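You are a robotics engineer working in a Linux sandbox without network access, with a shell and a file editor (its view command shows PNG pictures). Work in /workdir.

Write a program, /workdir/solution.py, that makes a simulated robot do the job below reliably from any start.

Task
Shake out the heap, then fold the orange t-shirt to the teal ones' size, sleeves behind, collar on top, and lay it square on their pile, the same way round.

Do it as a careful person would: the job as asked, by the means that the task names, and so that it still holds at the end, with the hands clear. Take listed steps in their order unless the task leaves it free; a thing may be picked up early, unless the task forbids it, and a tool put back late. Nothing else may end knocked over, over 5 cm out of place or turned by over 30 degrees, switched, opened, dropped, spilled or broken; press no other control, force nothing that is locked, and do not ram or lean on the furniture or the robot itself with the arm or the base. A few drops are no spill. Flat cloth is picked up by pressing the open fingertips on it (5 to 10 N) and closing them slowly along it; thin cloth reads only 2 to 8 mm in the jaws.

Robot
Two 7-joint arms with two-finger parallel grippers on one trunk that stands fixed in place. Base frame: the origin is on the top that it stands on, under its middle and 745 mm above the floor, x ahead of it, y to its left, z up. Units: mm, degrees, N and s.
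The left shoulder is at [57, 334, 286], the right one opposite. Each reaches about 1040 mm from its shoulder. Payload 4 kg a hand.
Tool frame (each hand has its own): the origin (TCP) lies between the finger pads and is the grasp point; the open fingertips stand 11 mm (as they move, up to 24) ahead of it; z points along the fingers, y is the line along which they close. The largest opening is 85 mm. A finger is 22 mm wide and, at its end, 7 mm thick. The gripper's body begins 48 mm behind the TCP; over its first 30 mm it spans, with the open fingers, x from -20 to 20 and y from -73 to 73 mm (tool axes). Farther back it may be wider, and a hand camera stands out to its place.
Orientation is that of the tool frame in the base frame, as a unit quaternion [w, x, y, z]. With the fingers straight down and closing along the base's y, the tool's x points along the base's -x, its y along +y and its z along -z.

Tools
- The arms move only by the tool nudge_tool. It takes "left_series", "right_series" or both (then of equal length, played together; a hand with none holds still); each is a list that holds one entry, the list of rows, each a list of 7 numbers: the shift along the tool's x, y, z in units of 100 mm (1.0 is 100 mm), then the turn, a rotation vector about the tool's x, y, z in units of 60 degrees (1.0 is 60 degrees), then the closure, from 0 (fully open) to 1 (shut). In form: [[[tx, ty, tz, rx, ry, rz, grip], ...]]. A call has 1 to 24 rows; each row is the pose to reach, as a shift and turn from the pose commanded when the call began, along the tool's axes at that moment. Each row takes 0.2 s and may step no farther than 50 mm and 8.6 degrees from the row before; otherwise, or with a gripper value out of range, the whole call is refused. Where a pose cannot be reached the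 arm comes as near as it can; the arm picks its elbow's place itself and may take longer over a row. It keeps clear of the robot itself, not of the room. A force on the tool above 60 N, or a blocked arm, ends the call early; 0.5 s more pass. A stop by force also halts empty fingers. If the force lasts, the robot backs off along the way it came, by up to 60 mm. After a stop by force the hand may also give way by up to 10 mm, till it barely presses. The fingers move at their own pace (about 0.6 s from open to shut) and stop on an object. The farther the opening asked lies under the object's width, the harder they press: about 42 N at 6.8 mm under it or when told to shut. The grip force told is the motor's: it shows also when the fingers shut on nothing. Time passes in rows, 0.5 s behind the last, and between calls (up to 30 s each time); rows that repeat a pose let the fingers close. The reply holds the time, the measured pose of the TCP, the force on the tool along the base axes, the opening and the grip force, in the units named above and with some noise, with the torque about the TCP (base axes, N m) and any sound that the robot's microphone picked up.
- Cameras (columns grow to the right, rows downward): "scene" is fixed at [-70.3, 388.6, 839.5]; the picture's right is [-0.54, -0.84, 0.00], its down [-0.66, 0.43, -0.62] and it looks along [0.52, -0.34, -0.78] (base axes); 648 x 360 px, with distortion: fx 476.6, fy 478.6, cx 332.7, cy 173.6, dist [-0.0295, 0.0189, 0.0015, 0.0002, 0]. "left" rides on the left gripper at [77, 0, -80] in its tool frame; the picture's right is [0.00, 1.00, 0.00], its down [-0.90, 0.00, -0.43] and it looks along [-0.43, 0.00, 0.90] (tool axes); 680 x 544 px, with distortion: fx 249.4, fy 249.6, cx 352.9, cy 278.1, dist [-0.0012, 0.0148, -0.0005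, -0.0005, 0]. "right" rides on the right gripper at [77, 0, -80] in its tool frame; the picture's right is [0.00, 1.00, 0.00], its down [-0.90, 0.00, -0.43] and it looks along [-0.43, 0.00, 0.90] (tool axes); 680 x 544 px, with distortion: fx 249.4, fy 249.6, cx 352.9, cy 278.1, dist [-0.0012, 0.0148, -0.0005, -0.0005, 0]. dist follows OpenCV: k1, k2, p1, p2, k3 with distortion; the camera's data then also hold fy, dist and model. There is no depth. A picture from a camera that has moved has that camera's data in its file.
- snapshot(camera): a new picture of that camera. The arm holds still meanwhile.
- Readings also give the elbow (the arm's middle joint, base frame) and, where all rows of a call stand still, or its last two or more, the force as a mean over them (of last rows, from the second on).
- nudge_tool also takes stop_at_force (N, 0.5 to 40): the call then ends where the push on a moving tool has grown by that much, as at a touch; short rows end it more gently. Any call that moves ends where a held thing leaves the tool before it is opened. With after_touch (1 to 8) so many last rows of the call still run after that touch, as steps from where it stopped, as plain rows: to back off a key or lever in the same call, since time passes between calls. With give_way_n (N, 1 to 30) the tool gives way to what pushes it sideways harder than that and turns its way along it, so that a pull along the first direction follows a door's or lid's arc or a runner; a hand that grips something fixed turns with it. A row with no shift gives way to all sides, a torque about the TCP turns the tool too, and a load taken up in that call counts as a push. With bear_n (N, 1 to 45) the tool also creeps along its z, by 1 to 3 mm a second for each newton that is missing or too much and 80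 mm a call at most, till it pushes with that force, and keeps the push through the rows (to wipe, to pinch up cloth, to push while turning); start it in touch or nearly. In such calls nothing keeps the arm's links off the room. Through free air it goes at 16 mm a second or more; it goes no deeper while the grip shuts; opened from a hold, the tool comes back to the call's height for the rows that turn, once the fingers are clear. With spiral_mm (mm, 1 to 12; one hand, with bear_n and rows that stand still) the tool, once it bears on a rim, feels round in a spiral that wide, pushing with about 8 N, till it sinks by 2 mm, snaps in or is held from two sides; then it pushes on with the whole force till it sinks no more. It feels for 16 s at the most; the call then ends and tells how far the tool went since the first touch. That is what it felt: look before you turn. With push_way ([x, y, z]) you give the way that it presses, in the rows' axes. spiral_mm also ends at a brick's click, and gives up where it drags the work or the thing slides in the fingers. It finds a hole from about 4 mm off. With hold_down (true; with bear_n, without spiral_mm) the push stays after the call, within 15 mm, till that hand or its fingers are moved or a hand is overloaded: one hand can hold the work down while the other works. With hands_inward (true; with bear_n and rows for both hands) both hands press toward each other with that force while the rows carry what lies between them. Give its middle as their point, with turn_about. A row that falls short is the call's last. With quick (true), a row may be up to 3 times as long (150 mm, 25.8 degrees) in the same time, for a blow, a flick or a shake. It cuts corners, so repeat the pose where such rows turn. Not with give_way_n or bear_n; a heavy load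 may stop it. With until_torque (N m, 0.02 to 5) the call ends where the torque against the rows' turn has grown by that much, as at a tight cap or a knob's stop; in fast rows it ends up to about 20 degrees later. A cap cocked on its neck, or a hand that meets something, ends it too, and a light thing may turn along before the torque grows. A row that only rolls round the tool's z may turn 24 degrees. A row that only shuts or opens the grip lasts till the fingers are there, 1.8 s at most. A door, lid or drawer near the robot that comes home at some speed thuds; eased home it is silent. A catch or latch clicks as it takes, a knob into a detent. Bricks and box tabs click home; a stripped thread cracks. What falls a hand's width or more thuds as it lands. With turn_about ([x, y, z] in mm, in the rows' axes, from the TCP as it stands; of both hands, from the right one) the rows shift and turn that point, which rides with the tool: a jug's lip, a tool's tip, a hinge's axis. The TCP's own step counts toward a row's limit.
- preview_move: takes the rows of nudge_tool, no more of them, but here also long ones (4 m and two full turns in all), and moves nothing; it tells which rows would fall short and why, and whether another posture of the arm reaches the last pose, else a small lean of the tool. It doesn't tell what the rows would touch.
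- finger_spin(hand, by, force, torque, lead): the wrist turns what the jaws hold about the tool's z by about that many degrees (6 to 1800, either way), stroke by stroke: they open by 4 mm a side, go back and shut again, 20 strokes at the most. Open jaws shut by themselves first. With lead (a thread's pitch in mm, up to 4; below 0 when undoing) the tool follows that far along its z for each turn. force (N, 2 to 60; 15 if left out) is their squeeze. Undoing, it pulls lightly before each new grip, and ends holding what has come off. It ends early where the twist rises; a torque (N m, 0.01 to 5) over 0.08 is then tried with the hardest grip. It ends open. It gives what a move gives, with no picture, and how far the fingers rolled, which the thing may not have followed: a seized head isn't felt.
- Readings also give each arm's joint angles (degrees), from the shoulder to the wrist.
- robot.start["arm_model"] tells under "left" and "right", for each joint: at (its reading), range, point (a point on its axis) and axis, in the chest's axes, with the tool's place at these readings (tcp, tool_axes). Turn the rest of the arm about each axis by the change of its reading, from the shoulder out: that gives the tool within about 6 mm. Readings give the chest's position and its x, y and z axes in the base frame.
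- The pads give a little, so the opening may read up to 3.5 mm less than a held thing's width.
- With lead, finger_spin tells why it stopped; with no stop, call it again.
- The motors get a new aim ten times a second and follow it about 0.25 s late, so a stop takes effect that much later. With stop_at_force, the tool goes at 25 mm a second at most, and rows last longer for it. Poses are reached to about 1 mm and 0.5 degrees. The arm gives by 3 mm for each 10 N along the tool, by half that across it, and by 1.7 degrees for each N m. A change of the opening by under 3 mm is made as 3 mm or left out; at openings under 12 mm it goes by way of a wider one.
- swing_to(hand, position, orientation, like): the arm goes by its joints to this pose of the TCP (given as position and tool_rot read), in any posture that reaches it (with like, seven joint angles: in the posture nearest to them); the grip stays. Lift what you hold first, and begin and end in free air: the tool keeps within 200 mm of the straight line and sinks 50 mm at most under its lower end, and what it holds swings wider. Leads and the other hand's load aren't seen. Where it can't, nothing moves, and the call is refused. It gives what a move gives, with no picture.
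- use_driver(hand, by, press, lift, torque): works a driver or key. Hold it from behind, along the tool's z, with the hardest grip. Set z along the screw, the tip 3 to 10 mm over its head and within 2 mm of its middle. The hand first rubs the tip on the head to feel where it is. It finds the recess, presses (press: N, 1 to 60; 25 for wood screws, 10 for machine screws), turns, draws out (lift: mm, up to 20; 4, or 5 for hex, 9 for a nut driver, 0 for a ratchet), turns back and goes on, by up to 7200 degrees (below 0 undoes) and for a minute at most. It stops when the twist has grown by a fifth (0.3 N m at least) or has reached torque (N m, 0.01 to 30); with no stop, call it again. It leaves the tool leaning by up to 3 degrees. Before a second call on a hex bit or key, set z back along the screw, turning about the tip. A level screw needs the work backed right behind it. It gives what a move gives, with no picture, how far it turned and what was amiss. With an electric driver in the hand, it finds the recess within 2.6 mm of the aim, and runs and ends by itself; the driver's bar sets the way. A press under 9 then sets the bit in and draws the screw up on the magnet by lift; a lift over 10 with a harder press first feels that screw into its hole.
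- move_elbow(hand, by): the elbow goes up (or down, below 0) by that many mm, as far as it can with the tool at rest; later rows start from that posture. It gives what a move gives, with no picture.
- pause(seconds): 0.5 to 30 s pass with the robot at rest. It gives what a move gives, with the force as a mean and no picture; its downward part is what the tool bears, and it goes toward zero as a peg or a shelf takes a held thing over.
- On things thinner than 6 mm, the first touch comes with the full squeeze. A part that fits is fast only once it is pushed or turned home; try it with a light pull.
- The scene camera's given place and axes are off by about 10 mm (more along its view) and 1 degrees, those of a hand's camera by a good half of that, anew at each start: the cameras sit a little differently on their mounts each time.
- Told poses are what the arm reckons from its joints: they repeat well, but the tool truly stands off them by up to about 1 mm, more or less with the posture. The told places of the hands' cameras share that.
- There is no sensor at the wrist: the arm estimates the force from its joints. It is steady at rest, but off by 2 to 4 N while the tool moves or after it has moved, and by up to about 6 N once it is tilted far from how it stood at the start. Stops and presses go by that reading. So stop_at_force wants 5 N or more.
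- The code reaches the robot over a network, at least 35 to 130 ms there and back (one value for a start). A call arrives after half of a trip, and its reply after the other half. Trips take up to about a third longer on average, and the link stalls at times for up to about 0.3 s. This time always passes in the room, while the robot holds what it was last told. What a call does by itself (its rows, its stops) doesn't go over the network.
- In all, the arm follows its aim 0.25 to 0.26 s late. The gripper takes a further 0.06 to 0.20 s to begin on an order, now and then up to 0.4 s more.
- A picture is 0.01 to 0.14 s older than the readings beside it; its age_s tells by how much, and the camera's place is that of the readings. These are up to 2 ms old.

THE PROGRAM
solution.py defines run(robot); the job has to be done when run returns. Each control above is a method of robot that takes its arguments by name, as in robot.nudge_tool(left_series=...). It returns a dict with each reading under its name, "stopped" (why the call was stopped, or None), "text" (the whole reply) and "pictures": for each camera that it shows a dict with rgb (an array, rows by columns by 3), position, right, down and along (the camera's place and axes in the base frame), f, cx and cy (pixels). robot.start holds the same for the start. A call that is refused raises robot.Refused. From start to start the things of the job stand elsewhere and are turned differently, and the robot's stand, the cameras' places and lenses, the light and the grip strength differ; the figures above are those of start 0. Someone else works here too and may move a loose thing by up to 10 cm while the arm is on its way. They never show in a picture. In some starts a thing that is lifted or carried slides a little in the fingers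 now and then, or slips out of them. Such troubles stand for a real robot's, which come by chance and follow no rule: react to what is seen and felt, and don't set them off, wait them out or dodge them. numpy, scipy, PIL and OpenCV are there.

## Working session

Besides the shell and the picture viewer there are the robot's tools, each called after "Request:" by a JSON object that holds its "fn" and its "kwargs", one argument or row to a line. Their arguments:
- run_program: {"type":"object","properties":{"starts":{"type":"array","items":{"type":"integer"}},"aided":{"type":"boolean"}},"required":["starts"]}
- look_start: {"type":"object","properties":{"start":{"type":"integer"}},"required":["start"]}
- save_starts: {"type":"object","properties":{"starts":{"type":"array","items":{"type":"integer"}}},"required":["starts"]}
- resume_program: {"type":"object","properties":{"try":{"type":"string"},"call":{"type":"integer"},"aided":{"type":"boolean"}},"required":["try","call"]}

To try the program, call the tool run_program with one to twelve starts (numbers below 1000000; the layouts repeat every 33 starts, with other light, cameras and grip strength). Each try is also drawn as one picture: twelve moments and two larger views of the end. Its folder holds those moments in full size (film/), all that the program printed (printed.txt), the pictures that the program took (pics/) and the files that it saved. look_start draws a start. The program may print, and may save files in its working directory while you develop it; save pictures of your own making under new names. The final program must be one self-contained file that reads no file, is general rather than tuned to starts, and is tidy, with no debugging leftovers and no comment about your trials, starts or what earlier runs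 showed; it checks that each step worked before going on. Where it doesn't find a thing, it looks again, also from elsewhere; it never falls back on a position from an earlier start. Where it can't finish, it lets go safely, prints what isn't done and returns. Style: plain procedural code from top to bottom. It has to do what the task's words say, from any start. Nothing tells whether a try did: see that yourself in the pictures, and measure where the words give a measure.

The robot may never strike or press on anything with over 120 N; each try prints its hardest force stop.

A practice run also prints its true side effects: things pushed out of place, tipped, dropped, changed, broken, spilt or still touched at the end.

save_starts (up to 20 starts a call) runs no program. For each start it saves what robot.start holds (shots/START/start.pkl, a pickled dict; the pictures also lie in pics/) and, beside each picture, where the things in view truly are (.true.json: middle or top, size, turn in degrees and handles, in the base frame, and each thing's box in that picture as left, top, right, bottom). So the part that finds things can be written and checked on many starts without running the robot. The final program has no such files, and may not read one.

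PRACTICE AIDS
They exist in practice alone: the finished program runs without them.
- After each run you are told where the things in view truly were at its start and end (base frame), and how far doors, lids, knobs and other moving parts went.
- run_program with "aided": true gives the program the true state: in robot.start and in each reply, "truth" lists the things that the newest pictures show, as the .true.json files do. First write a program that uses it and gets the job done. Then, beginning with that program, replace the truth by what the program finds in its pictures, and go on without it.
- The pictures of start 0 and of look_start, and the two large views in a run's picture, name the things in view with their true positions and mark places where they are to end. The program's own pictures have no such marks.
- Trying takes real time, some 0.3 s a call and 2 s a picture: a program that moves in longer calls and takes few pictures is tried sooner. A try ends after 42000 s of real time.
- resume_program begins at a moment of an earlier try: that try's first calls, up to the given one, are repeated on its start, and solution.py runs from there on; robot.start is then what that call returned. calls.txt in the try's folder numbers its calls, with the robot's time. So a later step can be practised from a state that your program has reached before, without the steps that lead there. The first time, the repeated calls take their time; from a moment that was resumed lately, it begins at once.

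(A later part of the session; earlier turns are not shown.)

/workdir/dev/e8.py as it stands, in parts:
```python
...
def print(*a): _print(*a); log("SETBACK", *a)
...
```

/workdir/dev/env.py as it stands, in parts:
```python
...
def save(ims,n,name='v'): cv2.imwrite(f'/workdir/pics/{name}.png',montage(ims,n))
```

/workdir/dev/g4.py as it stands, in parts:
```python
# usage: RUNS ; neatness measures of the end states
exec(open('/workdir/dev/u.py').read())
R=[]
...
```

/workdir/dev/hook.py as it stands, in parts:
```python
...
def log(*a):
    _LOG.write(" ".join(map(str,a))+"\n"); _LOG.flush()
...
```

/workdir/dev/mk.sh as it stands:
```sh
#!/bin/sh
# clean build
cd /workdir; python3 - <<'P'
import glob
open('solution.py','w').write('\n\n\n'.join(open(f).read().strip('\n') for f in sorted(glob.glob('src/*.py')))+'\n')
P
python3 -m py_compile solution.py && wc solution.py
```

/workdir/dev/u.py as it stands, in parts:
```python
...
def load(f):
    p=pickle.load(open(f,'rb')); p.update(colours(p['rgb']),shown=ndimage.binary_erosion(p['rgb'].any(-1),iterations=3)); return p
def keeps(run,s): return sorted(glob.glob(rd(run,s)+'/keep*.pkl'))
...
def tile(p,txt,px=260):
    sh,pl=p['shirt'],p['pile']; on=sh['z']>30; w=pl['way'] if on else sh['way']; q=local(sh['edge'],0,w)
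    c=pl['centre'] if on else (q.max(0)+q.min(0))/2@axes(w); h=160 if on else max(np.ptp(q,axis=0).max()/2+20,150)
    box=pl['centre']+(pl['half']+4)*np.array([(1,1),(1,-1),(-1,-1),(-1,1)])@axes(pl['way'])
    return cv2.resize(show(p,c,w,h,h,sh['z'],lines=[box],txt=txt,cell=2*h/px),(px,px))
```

Request:
{"fn": "run_program", "kwargs": {
  "starts": [398,419,422,403,427,409,424,418]
}}

```text
start 398: the program ran to its end; ended at 780 s after 477 calls; force stops 0; side effects: linen tray was pushed out of place; picture: runs/033_start398/film.png
truly, at the start (base frame, mm): orange t-shirt middle [200.0, -153.0, 31.0], its own corners (two of the hem, then the upper outer ends) [[232.0, -163.0, 8.0], [215.0, -142.0, 1.0], [205.0, -49.0, 1.0], [161.0, -249.0, 2.0]], the middle of its top edge [154.0, -140.0, 2.0], 21% lying open; folded teal t-shirt middle [412.0, 49.0, 36.0], turned 25.0 degrees; folded teal t-shirt middle [419.0, 49.0, 15.0], turned 22.0 degrees; linen tray middle [417.0, 50.0, 6.0], turned 24.0 degrees
truly, at the end (base frame, mm): orange t-shirt middle [218.0, -49.0, 15.0], its own corners (two of the hem, then the upper outer ends) [[109.0, -16.0, 2.0], [151.0, 41.0, 30.0], [305.0, 18.0, 1.0], [283.0, -155.0, 21.0]], the middle of its top edge [382.0, -117.0, 10.0], 40% lying open
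Beginning anew, as some cloth sticks out at a side.
unfold: a hand holds nothing.
unfold: a hand holds nothing.
unfold: the orange cloth seems to have moved.
shake_out: a hand holds nothing.
Beginning anew, as the shirt is not spread flat.
unfold: a hand holds nothing.
shake_out: a hand holds nothing.
lay_flat: the orange cloth seems to have moved.
Not done: the shirt is not spread flat.
Not done: the tray is not back in its place.

start 419: the program ran to its end; ended at 1024 s after 660 calls; force stops 0; side effects: none; picture: runs/033_start419/film.png
truly, at the start (base frame, mm): orange t-shirt middle [166.0, -194.0, 31.0], its own corners (two of the hem, then the upper outer ends) [[200.0, -195.0, 8.0], [178.0, -179.0, 1.0], [143.0, -93.0, 1.0], [155.0, -297.0, 2.0]], the middle of its top edge [119.0, -194.0, 2.0], 22% lying open; folded teal t-shirt middle [396.0, 33.0, 36.0], turned 51.0 degrees; folded teal t-shirt middle [398.0, 38.0, 15.0], turned 49.0 degrees; linen tray middle [400.0, 37.0, 6.0], turned 50.0 degrees
truly, at the end (base frame, mm): orange t-shirt middle [406.0, 23.0, 63.0], its own corners (two of the hem, then the upper outer ends) [[369.0, 86.0, 61.0], [316.0, 28.0, 54.0], [409.0, 72.0, 66.0], [368.0, 40.0, 70.0]], the middle of its top edge [328.0, 105.0, 48.0], 27% lying open; folded teal t-shirt middle [396.0, 31.0, 36.0], turned 51.0 degrees; folded teal t-shirt middle [398.0, 36.0, 15.0], turned 48.0 degrees; linen tray middle [400.0, 34.0, 6.0], turned 50.0 degrees
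shake_out: the orange cloth seems to have moved.
Beginning anew, as forced.
unfold: a hand holds nothing.
unfold: a hand holds nothing.
unfold: a hand holds nothing.
shake_out: a hand holds nothing.
lay_flat: the orange cloth seems to have moved.
Beginning anew, as the shirt is not spread flat.
shake_out: a hand holds nothing.
Not done: the front of the collar is not seen on top.

start 422: the program ran to its end; ended at 766 s after 478 calls; force stops 0; side effects: none; picture: runs/033_start422/film.png
truly, at the start (base frame, mm): orange t-shirt middle [334.0, -103.0, 31.0], its own corners (two of the hem, then the upper outer ends) [[364.0, -88.0, 8.0], [338.0, -85.0, 1.0], [265.0, -26.0, 1.0], [374.0, -199.0, 2.0]], the middle of its top edge [293.0, -126.0, 2.0], 22% lying open; folded teal t-shirt middle [318.0, 275.0, 36.0], turned 119.0 degrees; folded teal t-shirt middle [316.0, 287.0, 15.0], turned 116.0 degrees; linen tray middle [317.0, 280.0, 6.0], turned 117.0 degrees
truly, at the end (base frame, mm): orange t-shirt middle [358.0, -108.0, 5.0], its own corners (two of the hem, then the upper outer ends) [[163.0, 62.0, 2.0], [435.0, 135.0, 6.0], [611.0, -145.0, -13.0], [181.0, -272.0, 4.0]], the middle of its top edge [402.0, -265.0, 2.0], 87% lying open
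truly, parts that move: balcony door left sash slides from 0 (shut) to 600 (open) mm: 0 at the start, 0 to 0 on the way, 0 at the end
Beginning anew, as the collar lies a little off the middle.
unfold: a hand holds nothing.
unfold: a hand holds nothing.
unfold: a hand holds nothing.
Beginning anew, as the shirt is not spread flat.
unfold: a hand holds nothing.
Not done: the shirt is not spread flat.

start 403: the program ran to its end; ended at 631 s after 357 calls; force stops 0; side effects: none; picture: runs/033_start403/film.png
truly, at the start (base frame, mm): orange t-shirt middle [228.0, -39.0, 31.0], its own corners (two of the hem, then the upper outer ends) [[259.0, -52.0, 8.0], [245.0, -30.0, 1.0], [243.0, 64.0, 1.0], [181.0, -131.0, 2.0]], the middle of its top edge [184.0, -22.0, 2.0], 21% lying open; folded teal t-shirt middle [414.0, 187.0, 36.0], turned 62.0 degrees; folded teal t-shirt middle [415.0, 191.0, 15.0], turned 59.0 degrees; linen tray middle [417.0, 191.0, 6.0], turned 61.0 degrees
truly, at the end (base frame, mm): orange t-shirt middle [420.0, 186.0, 62.0], its own corners (two of the hem, then the upper outer ends) [[322.0, 178.0, 48.0], [368.0, 263.0, 49.0], [400.0, 162.0, 61.0], [396.0, 241.0, 67.0]], the middle of its top edge [328.0, 247.0, 48.0], 27% lying open; folded teal t-shirt middle [410.0, 185.0, 36.0], turned 62.0 degrees; folded teal t-shirt middle [411.0, 190.0, 15.0], turned 59.0 degrees; linen tray middle [413.0, 189.0, 6.0], turned 61.0 degrees
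Beginning anew, as the collar lies a little off the middle.

start 427: the program ran to its end; ended at 558 s after 350 calls; force stops 0; side effects: none; picture: runs/033_start427/film.png
truly, at the start (base frame, mm): orange t-shirt middle [320.0, 101.0, 31.0], its own corners (two of the hem, then the upper outer ends) [[354.0, 100.0, 8.0], [332.0, 115.0, 1.0], [298.0, 203.0, 1.0], [308.0, -2.0, 2.0]], the middle of its top edge [273.0, 101.0, 2.0], 21% lying open; folded teal t-shirt middle [314.0, 346.0, 36.0], turned 98.0 degrees; folded teal t-shirt middle [311.0, 349.0, 15.0], turned 95.0 degrees; linen tray middle [314.0, 351.0, 6.0], turned 97.0 degrees
truly, at the end (base frame, mm): orange t-shirt middle [334.0, 350.0, 60.0], its own corners (two of the hem, then the upper outer ends) [[251.0, 314.0, 51.0], [252.0, 376.0, 58.0], [316.0, 303.0, 66.0], [273.0, 360.0, 64.0]], the middle of its top edge [218.0, 324.0, 48.0], 27% lying open; folded teal t-shirt middle [319.0, 349.0, 36.0], turned 101.0 degrees; folded teal t-shirt middle [317.0, 351.0, 15.0], turned 99.0 degrees; linen tray middle [317.0, 349.0, 6.0], turned 97.0 degrees; balcony door left sash middle [212.0, -541.0, 362.0], slid to 0.0 (shut 0.0, open 600.0)
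truly, parts that move: balcony door left sash slides from 0 (shut) to 600 (open) mm: 0 at the start, 0 to 0 on the way, 0 at the end
Beginning anew, as forced.

start 409: the program ran to its end; ended at 599 s after 354 calls; force stops 0; side effects: none; picture: runs/033_start409/film.png
truly, at the start (base frame, mm): orange t-shirt middle [385.0, 89.0, 31.0], its own corners (two of the hem, then the upper outer ends) [[409.0, 113.0, 8.0], [383.0, 108.0, 1.0], [296.0, 144.0, 1.0], [450.0, 9.0, 2.0]], the middle of its top edge [352.0, 56.0, 2.0], 21% lying open; folded teal t-shirt middle [360.0, 405.0, 36.0], turned 70.0 degrees; folded teal t-shirt middle [365.0, 409.0, 15.0], turned 67.0 degrees; linen tray middle [363.0, 409.0, 6.0], turned 69.0 degrees
truly, at the end (base frame, mm): orange t-shirt middle [378.0, 403.0, 63.0], its own corners (two of the hem, then the upper outer ends) [[321.0, 478.0, 56.0], [321.0, 364.0, 51.0], [371.0, 408.0, 51.0], [312.0, 397.0, 53.0]], the middle of its top edge [260.0, 431.0, 49.0], 27% lying open; folded teal t-shirt middle [360.0, 405.0, 36.0], turned 70.0 degrees; folded teal t-shirt middle [365.0, 409.0, 15.0], turned 67.0 degrees; linen tray middle [363.0, 409.0, 6.0], turned 69.0 degrees; balcony door left sash middle [262.0, -541.0, 362.0], slid to 0.0 (shut 0.0, open 600.0)
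truly, parts that move: balcony door left sash slides from 0 (shut) to 600 (open) mm: 0 at the start, 0 to 0 on the way, 0 at the end
Beginning anew, as forced.
shake_out: a hand holds nothing.
Not done: the front of the collar is not seen on top.

start 424: the program ran to its end; ended at 727 s after 434 calls; force stops 0; side effects: none; picture: runs/033_start424/film.png
truly, at the start (base frame, mm): orange t-shirt middle [393.0, -122.0, 31.0], its own corners (two of the hem, then the upper outer ends) [[426.0, -116.0, 8.0], [402.0, -105.0, 1.0], [350.0, -27.0, 1.0], [402.0, -225.0, 2.0]], the middle of its top edge [346.0, -131.0, 2.0], 21% lying open; folded teal t-shirt middle [377.0, 199.0, 36.0], turned 109.0 degrees; folded teal t-shirt middle [375.0, 204.0, 15.0], turned 106.0 degrees; linen tray middle [377.0, 204.0, 6.0], turned 107.0 degrees; balcony door left sash middle [262.0, -691.0, 362.0], slid to 0.0 (shut 0.0, open 600.0)
truly, at the end (base frame, mm): orange t-shirt middle [421.0, -163.0, 4.0], its own corners (two of the hem, then the upper outer ends) [[221.0, -3.0, 2.0], [477.0, 52.0, 2.0], [658.0, -186.0, -37.0], [232.0, -333.0, 12.0]], the middle of its top edge [481.0, -343.0, 2.0], 89% lying open; folded teal t-shirt middle [377.0, 199.0, 36.0], turned 109.0 degrees; folded teal t-shirt middle [375.0, 204.0, 15.0], turned 106.0 degrees; linen tray middle [377.0, 204.0, 6.0], turned 108.0 degrees
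truly, parts that move: balcony door left sash slides from 0 (shut) to 600 (open) mm: 0 at the start, 0 to 0 on the way, 0 at the end
Beginning anew, as forced.
unfold: a hand holds nothing.
unfold: a hand holds nothing.
unfold: a hand holds nothing.
Beginning anew, as the shirt is not spread flat.
Not done: the shirt is not spread flat.

start 418: the program ran to its end; ended at 856 s after 567 calls; force stops 0; side effects: linen tray was pushed out of place; picture: runs/033_start418/film.png
truly, at the start (base frame, mm): orange t-shirt middle [159.0, -158.0, 31.0], its own corners (two of the hem, then the upper outer ends) [[191.0, -168.0, 8.0], [175.0, -147.0, 1.0], [165.0, -54.0, 1.0], [119.0, -254.0, 2.0]], the middle of its top edge [113.0, -145.0, 2.0], 22% lying open; folded teal t-shirt middle [371.0, 1.0, 36.0], turned 40.0 degrees; folded teal t-shirt middle [382.0, 9.0, 15.0], turned 37.0 degrees; linen tray middle [376.0, 3.0, 6.0], turned 39.0 degrees
truly, at the end (base frame, mm): orange t-shirt middle [223.0, -12.0, 6.0], its own corners (two of the hem, then the upper outer ends) [[357.0, -226.0, 2.0], [464.0, 65.0, 2.0], [199.0, 233.0, 16.0], [33.0, -175.0, 18.0]], the middle of its top edge [223.0, -19.0, 11.0], 72% lying open
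Beginning anew, as the shirt is not folded to size.
unfold: a hand holds nothing.
unfold: stopped in row 4 (right hand): the held thing left the tool; the commanded pose is now the measured one.
unfold: the orange cloth seems to have moved.
shake_out: a hand holds nothing.
shake_out: a hand holds nothing.
shake_out: a hand holds nothing.
Beginning anew, as the shirt is not spread flat.
unfold: the orange cloth seems to have moved.
unfold: a hand holds nothing.
unfold: the orange cloth seems to have moved.
shake_out: a hand holds nothing.
Not done: the shirt is not spread flat.
Not done: the tray is not back in its place.
```

```bash
cd /workdir && sh dev/mk.sh; for s in 398 419 422 403 427 409 424 418; do echo "== $s"; awk '/STEP unfold/{exit} /^REP (shake|flat|right|half|pile|pat)/' runs/033_start$s/log.txt | sed 's/\.0//g;s/REP //' | cut -c1-190; done
```

```text
 1468  9299 67757 solution.py
== 398
shake t 122 cov 2.60 hem 298 edge -84
shake t 164 cov 2.68 hem 303 edge -81
flat t 196 cov 3.81 tall 438 edge -10 [159, 159, 159, 219, 133] [163, 162, 161, 223, 138] hem [2, 0, 3]
right t 246 cov 1.97 tall 437 edge -15 [91, 89, 87, 86, 81] [77, 83, 86, 85, 86]
half t 274 cov 0.99 tall 223 [181, 181, 179, 176, 170]
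pile t 312 cov 0.92 tall 211 [161, 191, 172, 167, 170] beyond [[-3, -13], [-2, 9]] 3.2 True True collar [102, -18] some cloth sticks out at a side
== 419
shake t 83 cov 0.74 hem 149 edge -113
shake t 123 cov 2.53 hem 299 edge -69
shake t 156 cov 2.60 hem 304 edge -76
flat t 198 cov 3.74 tall 437 edge 1 [150, 156, 159, 218, 135] [162, 155, 162, 206, 131] hem [4, 0, 5]
right t 248 cov 27 tall 436 edge -3 [92, 91, 91, 88, 79] [88, 95, 98, 94, 86]
half t 275 cov 10 tall 211 [191, 186, 188, 187, 186]
pile t 318 cov 15 tall 229 [176, 200, 189, 178, 183] beyond [[-5, 2], [-6, 19]] 2.4 True True collar [110, -14] some cloth sticks out at a side
pat t 337 cov 15 tall 228 [173, 199, 190, 181, 184] beyond [[-7, 3], [-7, 19]] 1.3 True True collar [111, -12] some cloth sticks out at a side
pat t 359 cov 15 tall 228 [174, 199, 190, 182, 185] beyond [[-7, 4], [-7, 17]] 0.6 True True collar [112, -12] 
== 422
shake t 91 cov 2.64 hem 297 edge -79
shake t 122 cov 2.81 hem 301 edge -78
flat t 152 cov 3.81 tall 437 edge 7 [155, 160, 160, 219, 150] [155, 162, 161, 198, 127] hem [5, 0, 2]
right t 198 cov 22 tall 435 edge 5 [83, 91, 95, 99, 100] [86, 84, 79, 74, 69]
half t 233 cov 11 tall 220 [176, 179, 183, 182, 175]
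pile t 270 cov 0.98 tall 221 [183, 209, 202, 191, 174] beyond [[-2, -7], [21, 4]] 0.2 True True collar [109, 28] the shirt does not quite match the
pat t 303 cov 19 tall 224 [187, 204, 198, 190, 179] beyond [[1, -5], [11, 15]] 1.3 True True collar [111, 28] the shirt does not quite match the
pat t 323 cov 16 tall 230 [174, 192, 192, 186, 178] beyond [[-0, -4], [0, 15]] -3.5 True True collar [110, 30] the collar lies a little off the m
== 403
shake t 124 cov 2.66 hem 304 edge -64
shake t 158 cov 2.76 hem 304 edge -70
flat t 201 cov 3.78 tall 442 edge -5 [155, 153, 155, 215, 125] [166, 155, 159, 188, 131] hem [16, 0, 6]
right t 256 cov 27 tall 438 edge -3 [87, 87, 87, 86, 81] [87, 90, 91, 92, 92]
half t 282 cov 12 tall 224 [184, 186, 185, 180, 162]
pile t 325 cov 0.94 tall 222 [174, 175, 171, 162, 173] beyond [[-1, -10], [-2, 6]] 5.8 True True collar [104, -24] the collar lies a little off the m
== 427
shake t 142 cov 2.84 hem 310 edge -53
shake t 181 cov 2.85 hem 310 edge -78
flat t 214 cov 3.76 tall 437 edge 4 [160, 158, 159, 216, 130] [163, 159, 157, 184, 127] hem [3, 0, 6]
right t 262 cov 28 tall 433 edge 2 [86, 89, 91, 95, 100] [91, 92, 89, 85, 79]
half t 284 cov 11 tall 218 [185, 185, 182, 181, 174]
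pile t 322 cov 17 tall 231 [181, 192, 181, 178, 178] beyond [[-1, -0], [-5, 10]] 2.4 True True collar [112, -4] 
== 409
shake t 84 cov 2.69 hem 298 edge -105
shake t 121 cov 2.88 hem 304 edge -117
flat t 158 cov 3.74 tall 443 edge -51 [158, 158, 158, 215, 125] [163, 159, 153, 171, 125] hem [5, -0, 7]
right t 211 cov 24 tall 441 edge -55 [85, 89, 84, 83, 76] [89, 90, 90, 93, 85]
half t 232 cov 0.98 tall 216 [180, 182, 177, 170, 174]
pile t 279 cov 15 tall 229 [168, 185, 183, 185, 182] beyond [[1, -2], [0, -0]] 0.5 True True collar [113, -12] 
== 424
shake t 87 cov 2.70 hem 292 edge -72
shake t 128 cov 2.70 hem 303 edge -60
flat t 160 cov 3.87 tall 437 edge 5 [156, 156, 158, 215, 141] [163, 155, 160, 212, 147] hem [5, -0, -0]
right t 206 cov 25 tall 438 edge 4 [84, 87, 89, 92, 86] [81, 83, 84, 86, 86]
half t 231 cov 11 tall 213 [185, 182, 184, 182, 179]
pile t 266 cov 19 tall 222 [202, 201, 193, 181, 175] beyond [[-3, -3], [6, 15]] -0.9 True True collar [108, 22] the collar lies a little off the m
pat t 287 cov 15 tall 223 [194, 190, 190, 180, 174] beyond [[-3, -2], [1, 8]] -0.8 True True collar [108, 18] 
== 418
shake t 132 cov 2.61 hem 301 edge -38
shake t 189 cov 2.80 hem 303 edge -55
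flat t 221 cov 3.47 tall 424 edge 20 [155, 159, 163, 211, 147] [159, 157, 152, 176, 104] hem [-6, 0, 9]
right t 266 cov 1.93 tall 416 edge 20 [91, 92, 93, 88, 84] [81, 86, 88, 80, 97]
half t 297 cov 0.91 tall 272 [133, 222, 186, 107, 45]
pile t 335 cov 0.94 tall 226 [130, 192, 191, 188, 180] beyond [[-4, -0], [30, -25]] -2.1 False True collar [98, -14] the shirt does not quite match the
pile t 381 cov 16 tall 248 [133, 188, 183, 227, 195] beyond [[12, -22], [50, 30]] -48.1 False True collar [108, -14] the shirt does not quite match the
pile t 420 cov 17 tall 288 [113, 192, 190, 180, 106] beyond [[-6, -3], [48, 14]] -37.4 False False collar [122, 50] the shirt does not quite match the
pile t 456 cov 1.14 tall 301 [155, 206, 175, 148, 79] beyond [[4, 48], [46, -20]] -15.2 False False collar [133, -42] the shirt does not quite match the
```

```bash
cd /workdir && cat > dev/w2.py <<'E'
# usage: RUN px from count starts ; one row per start of kept views beginning at a tag (offset by -1) or index
exec(open('/workdir/dev/u.py').read())
run,px,fr,n=sys.argv[1],int(sys.argv[2]),sys.argv[3],int(sys.argv[4]); ims=[]
for s in sys.argv[5:]:
    ks=keeps(run,s); tags=[pickle.load(open(f,'rb'))['tag'] for f in ks]
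    i=max(tags.index(fr)-(fr=='unfold'),0) if fr in tags else int(fr) if fr.isdigit() else len(ks)
    row=[tile(load(f),f'{s}:{j+i} {tags[j+i]}',px) for j,f in enumerate(ks[i:i+n])]
    ims+=row+[np.zeros((px,px,3),np.uint8)]*(n-len(row))
save(ims,n)
E
python3 dev/w2.py 033 190 shake 8 398 419 422 403 427 409 424 418
```

```text
(no output)
```

View /workdir/pics/v.png

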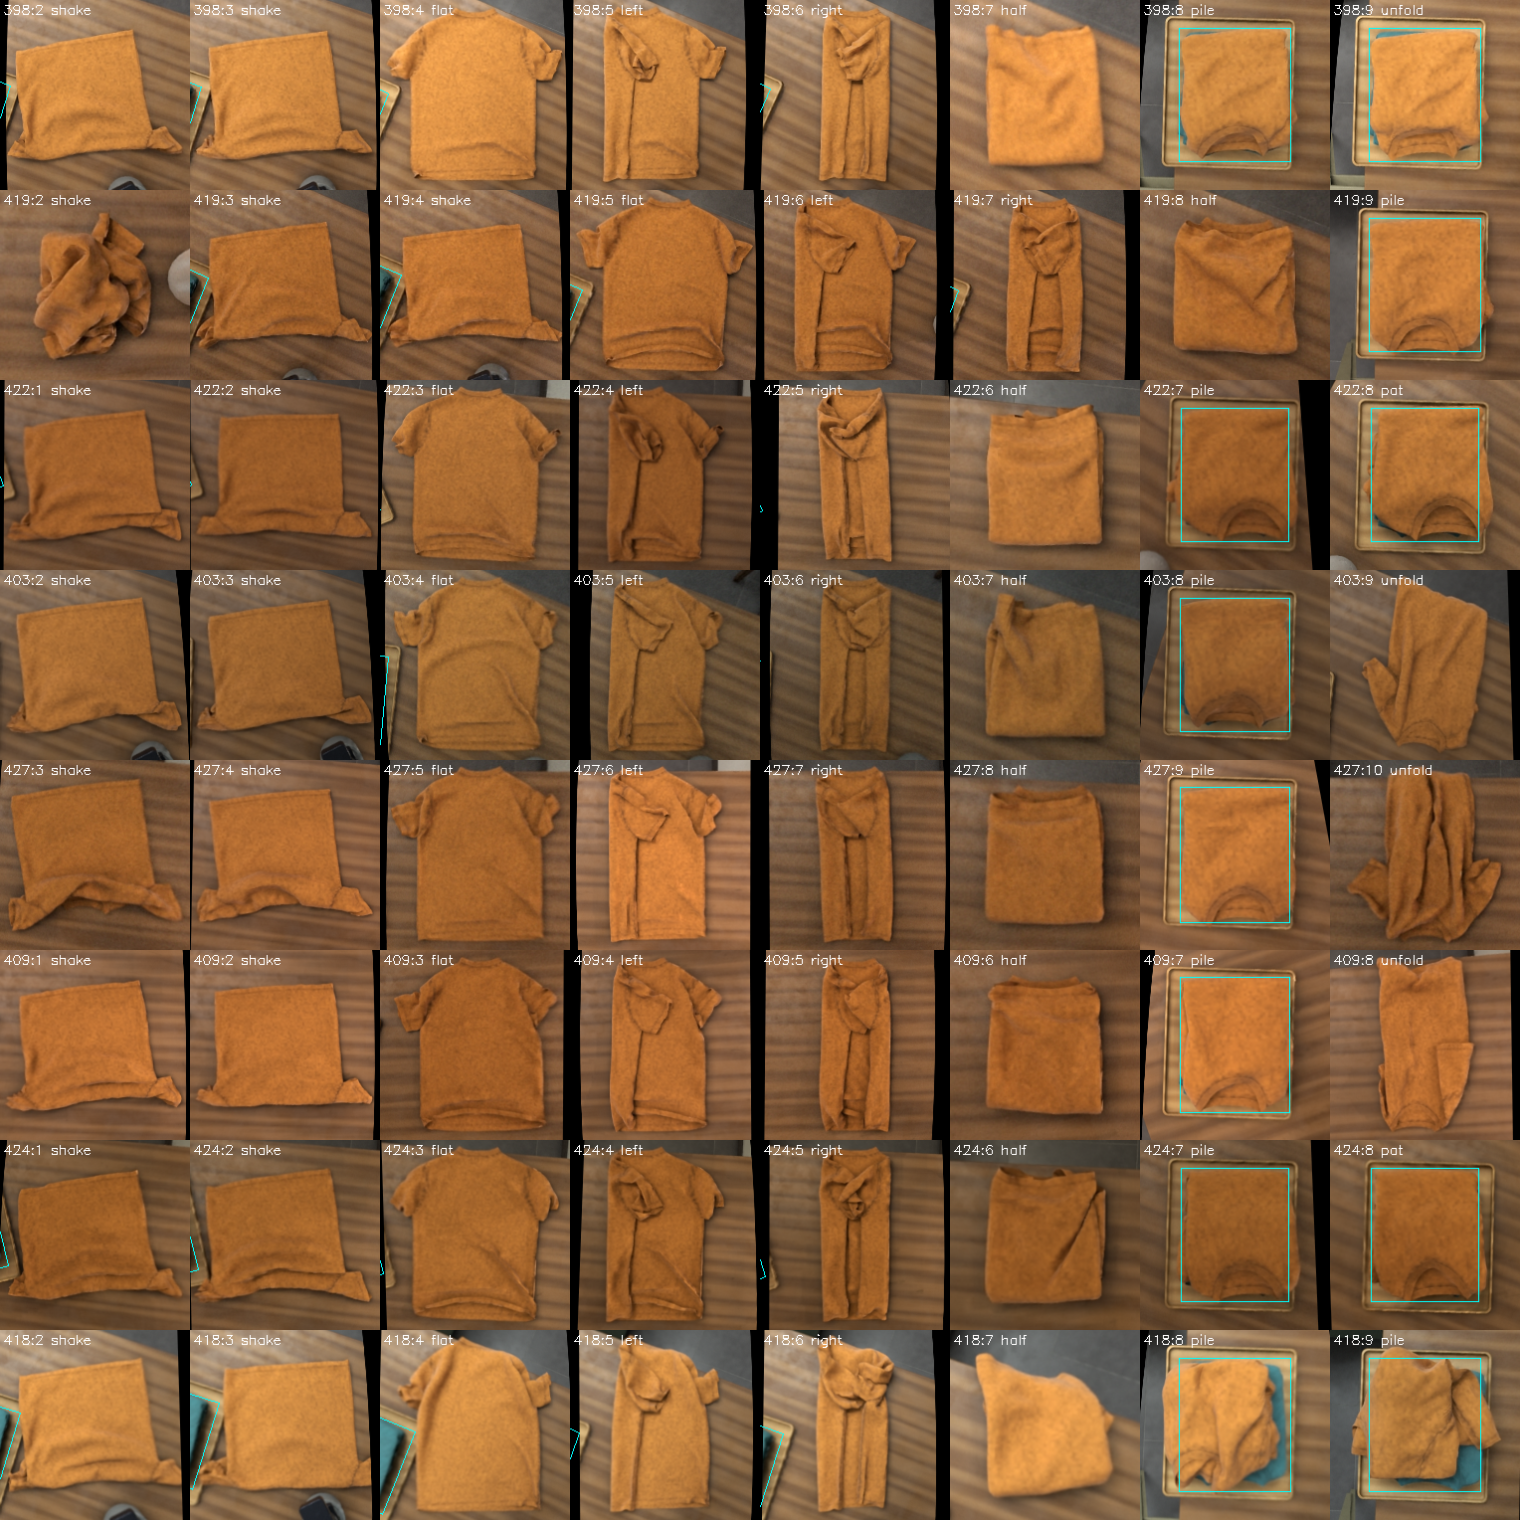

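```bash
cd /workdir && cat > dev/n7.py <<'E'
# usage: RUN ; touch heights and gaps of the unfold pinches
import sys,re,glob
for d in sorted(glob.glob(f'/workdir/runs/{sys.argv[1]}_start*')):
    for part in open(d+'/log.txt').read().split('STEP ')[1:]:
        if not part.startswith('unfold'): continue
        ls=[l for l in part.split('\n') if ' t=' in l]; out='?'
        for l in ls:
            h=re.findall(r'\| (\[[^]]*\]) g ([\d.]+) F (\[[^]]*\])',l)
            if max(float(x[1]) for x in h)<18: out=' '.join('z %d lean %d,%d g %s Fz %d |'%(*[eval(x[0])[i] for i in (2,4,5)],x[1],eval(x[2])[2]) for x in h); break
        print(d[-3:],out,[l[8:50] for l in part.split('\n') if l.startswith('SETBACK unfold')],re.findall(r'REP unfold t \d+ (cov [\d.]+)',part))
E
python3 dev/n7.py 032; python3 dev/n7.py 033; python3 dev/w2.py 033 190 unfold 9 398 419 422 403 427 409 424
```

```text
302 z 50 lean 4,6 g 2.4 Fz 3 | z 55 lean -10,-20 g 2.4 Fz 0 | [] ['cov 2.56']
398 z 50 lean -2,-1 g 0.0 Fz 1 | z 54 lean -1,-23 g 1.1 Fz 1 | ['unfold: a hand holds nothing.'] ['cov 0.91']
398 z 49 lean -3,-4 g 1.7 Fz 4 | z 55 lean -3,-27 g 0.0 Fz 0 | ['unfold: a hand holds nothing.'] ['cov 0.91']
398 ? ['unfold: the orange cloth seems to have mov'] ['cov 0.91']
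398 z 1 lean 0,0 g 2.5 Fz 3 | z 4 lean -6,-12 g 0.0 Fz 8 | ['unfold: a hand holds nothing.'] ['cov 2.07']
398 z 2 lean 0,0 g 2.5 Fz 3 | z 3 lean -8,-11 g 2.0 Fz 3 | [] ['cov 2.19']
403 z 50 lean -1,-2 g 1.9 Fz 1 | z 56 lean 1,-23 g 2.5 Fz 1 | [] ['cov 2.25']
409 z 50 lean -1,-1 g 2.0 Fz -1 | z 56 lean -1,-28 g 1.7 Fz 0 | [] ['cov 2.23']
418 z 0 lean -2,-1 g 4.1 Fz 2 | z 20 lean -14,-20 g 0.0 Fz 0 | ['unfold: a hand holds nothing.'] ['cov 1.11']
418 z 16 lean 6,3 g 2.4 Fz -1 | z 10 lean -9,-20 g 8.4 Fz 8 | ['unfold: stopped in row 4 (right hand): the'] ['cov 1.56']
418 ? ['unfold: the orange cloth seems to have mov'] ['cov 1.54']
418 ? ['unfold: the orange cloth seems to have mov'] ['cov 1.54']
418 z 43 lean 5,1 g 0.0 Fz 5 | z 49 lean -21,-11 g 0.0 Fz 1 | ['unfold: a hand holds nothing.'] ['cov 1.56']
418 ? ['unfold: the orange cloth seems to have mov'] ['cov 1.55']
419 z 51 lean 3,5 g 0.0 Fz 0 | z 55 lean -3,-28 g 0.0 Fz 0 | ['unfold: a hand holds nothing.'] ['cov 1.07']
419 z 49 lean 1,1 g 2.0 Fz 3 | z 54 lean 0,-24 g 0.0 Fz 0 | ['unfold: a hand holds nothing.'] ['cov 1.05']
419 z 49 lean 0,0 g 0.0 Fz 2 | z 56 lean -3,-27 g 0.0 Fz 0 | ['unfold: a hand holds nothing.'] ['cov 1.05']
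419 z 4 lean 5,12 g 2.4 Fz 6 | z 2 lean 2,0 g 4.0 Fz 5 | [] ['cov 2.03']
419 z 4 lean 3,13 g 3.5 Fz 5 | z 2 lean 4,0 g 3.3 Fz 8 | [] ['cov 1.66']
419 z 3 lean 4,10 g 2.9 Fz 6 | z 2 lean 2,-3 g 3.5 Fz 13 | [] ['cov 1.83']
422 z 52 lean 10,-8 g 0.0 Fz 1 | z 52 lean 8,-20 g 2.0 Fz 0 | ['unfold: a hand holds nothing.'] ['cov 0.96']
422 z 72 lean 7,-14 g 0.0 Fz -2 | z 50 lean 8,-23 g 2.0 Fz 1 | ['unfold: a hand holds nothing.'] ['cov 0.99']
422 z 58 lean 8,-11 g 0.0 Fz 0 | z 49 lean 9,-22 g 2.0 Fz 0 | ['unfold: a hand holds nothing.'] ['cov 0.97']
422 z 2 lean 0,2 g 3.3 Fz 0 | z 2 lean 0,-11 g 0.0 Fz 2 | ['unfold: a hand holds nothing.'] ['cov 2.92']
424 z 49 lean 0,-1 g 2.3 Fz 2 | z 51 lean 3,-14 g 0.0 Fz 0 | ['unfold: a hand holds nothing.'] ['cov 1.08']
424 z 49 lean 0,-1 g 0.0 Fz 2 | z 52 lean 5,-14 g 0.0 Fz 0 | ['unfold: a hand holds nothing.'] ['cov 1.09']
424 z 49 lean 0,-1 g 0.0 Fz 3 | z 52 lean 4,-13 g 0.0 Fz 0 | ['unfold: a hand holds nothing.'] ['cov 1.09']
424 z 3 lean -4,3 g 3.1 Fz 3 | z 4 lean -6,-11 g 2.1 Fz 6 | [] ['cov 2.20']
427 z 54 lean 0,21 g 3.2 Fz 2 | z 52 lean 2,-10 g 2.2 Fz 1 | [] ['cov 2.28']
```

View /workdir/pics/v.png

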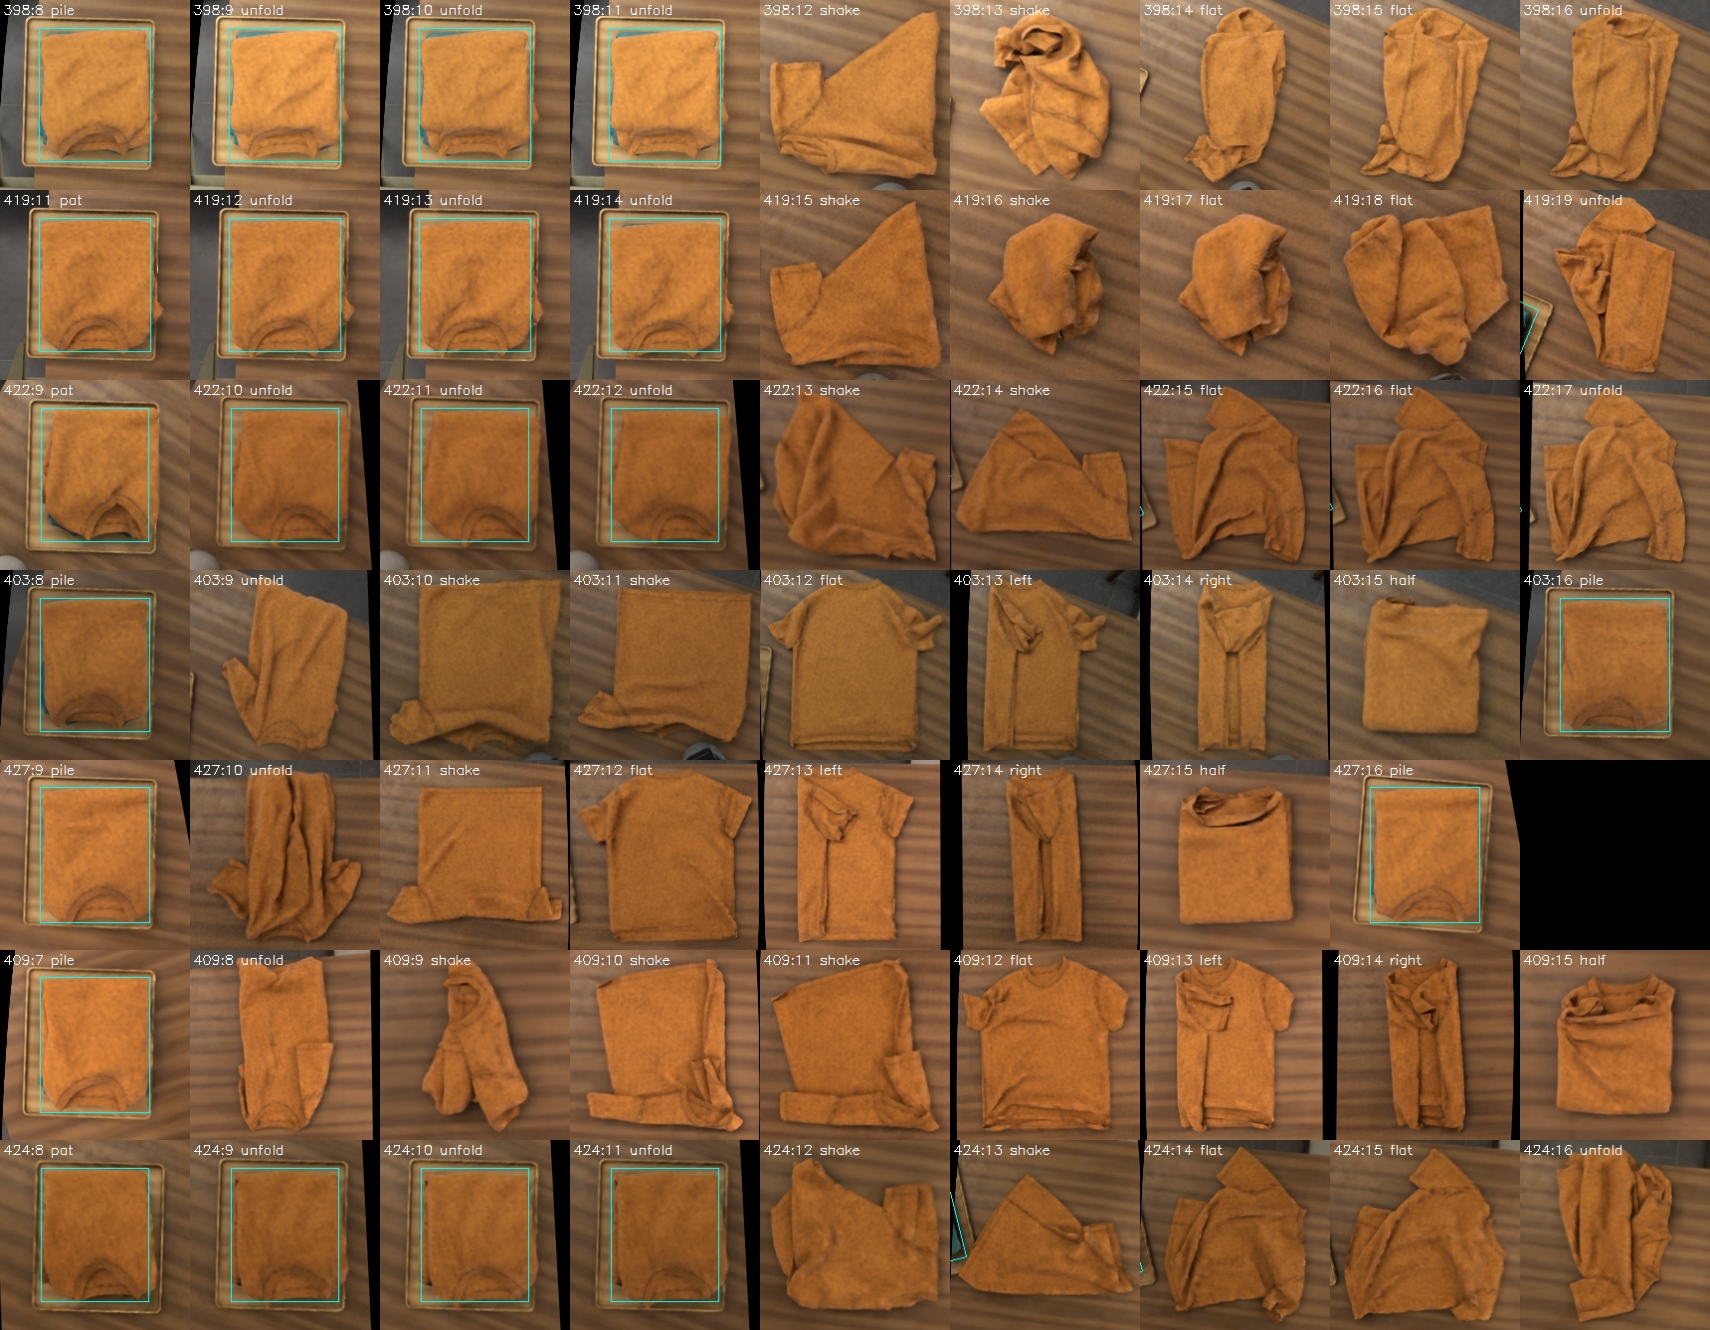

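```bash
cd /workdir; ls; ls src old old/030src dev; wc -l src/*.py old/030src/*.py; cat dev/mk.sh dev/mk2.sh
```

```text
__pycache__
dev
log.txt
old
pics
runs
shots
solution.py
src
start0
dev:
act.py
c1.py
c2.py
c3.py
c4.py
c5.py
c6.py
cap.py
dry.py
dry2.py
e1.py
e2.py
e3.py
e4.py
e5.py
e6.py
e7.py
e8.py
ed.py
env.py
f.py
g.py
g2.py
g3.py
g4.py
h1.py
h2.py
h3.py
h4.py
hook.py
j1.py
j2.py
k1.py
k2.py
k3.py
l.sh
lay.py
lay2.py
layouts.json
lg.sh
lib0.py
lib1.py
m1.py
m2.py
mk.sh
mk2.sh
n1.py
n2.py
n3.py
n4.py
n5.py
n6.py
n7.py
p1.py
plan.py
q1.py
q2.py
q3.py
q4.py
q5.py
r.sh
rep.py
res.py
s1.py
st_024_297_5.txt
st_024_302_7.txt
stages
state.py
t1.py
t2.py
tables.py
tb.py
u.py
util.py
v1.py
v2.py
v3.py
v4.py
v5.py
v6.py
v7.py
v8.py
w.py
w2.py
x16.py
x19.py
x22.py
x23.py
x25.py
x27.py
x32.py
x33.py
xv.py

old:
012
013
014
015
016
017
018
020
024
029
030
030src

old/030src:
a_motion.py
b_plan.py
c_see.py
d_steps.py
e_cloth.py
f_run.py

src:
a_motion.py
b_plan.py
c_see.py
d_steps.py
e_cloth.py
f_run.py
   203 src/a_motion.py
   245 src/b_plan.py
   267 src/c_see.py
   308 src/d_steps.py
   348 src/e_cloth.py
    96 src/f_run.py
   203 old/030src/a_motion.py
   245 old/030src/b_plan.py
   267 old/030src/c_see.py
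   296 old/030src/d_steps.py
   301 old/030src/e_cloth.py
    91 old/030src/f_run.py
  2870 total
#!/bin/sh
# clean build
cd /workdir; python3 - <<'P'
import glob
open('solution.py','w').write('\n\n\n'.join(open(f).read().strip('\n') for f in sorted(glob.glob('src/*.py')))+'\n')
P
python3 -m py_compile solution.py && wc solution.py
#!/bin/sh
# usage: mk2.sh extra files (relative to /workdir)
cd /workdir; cat src/a_motion.py dev/hook.py src/b_plan.py src/c_see.py src/d_steps.py src/e_cloth.py src/f_run.py "$@" > solution.py; python3 -m py_compile solution.py && wc solution.py
```

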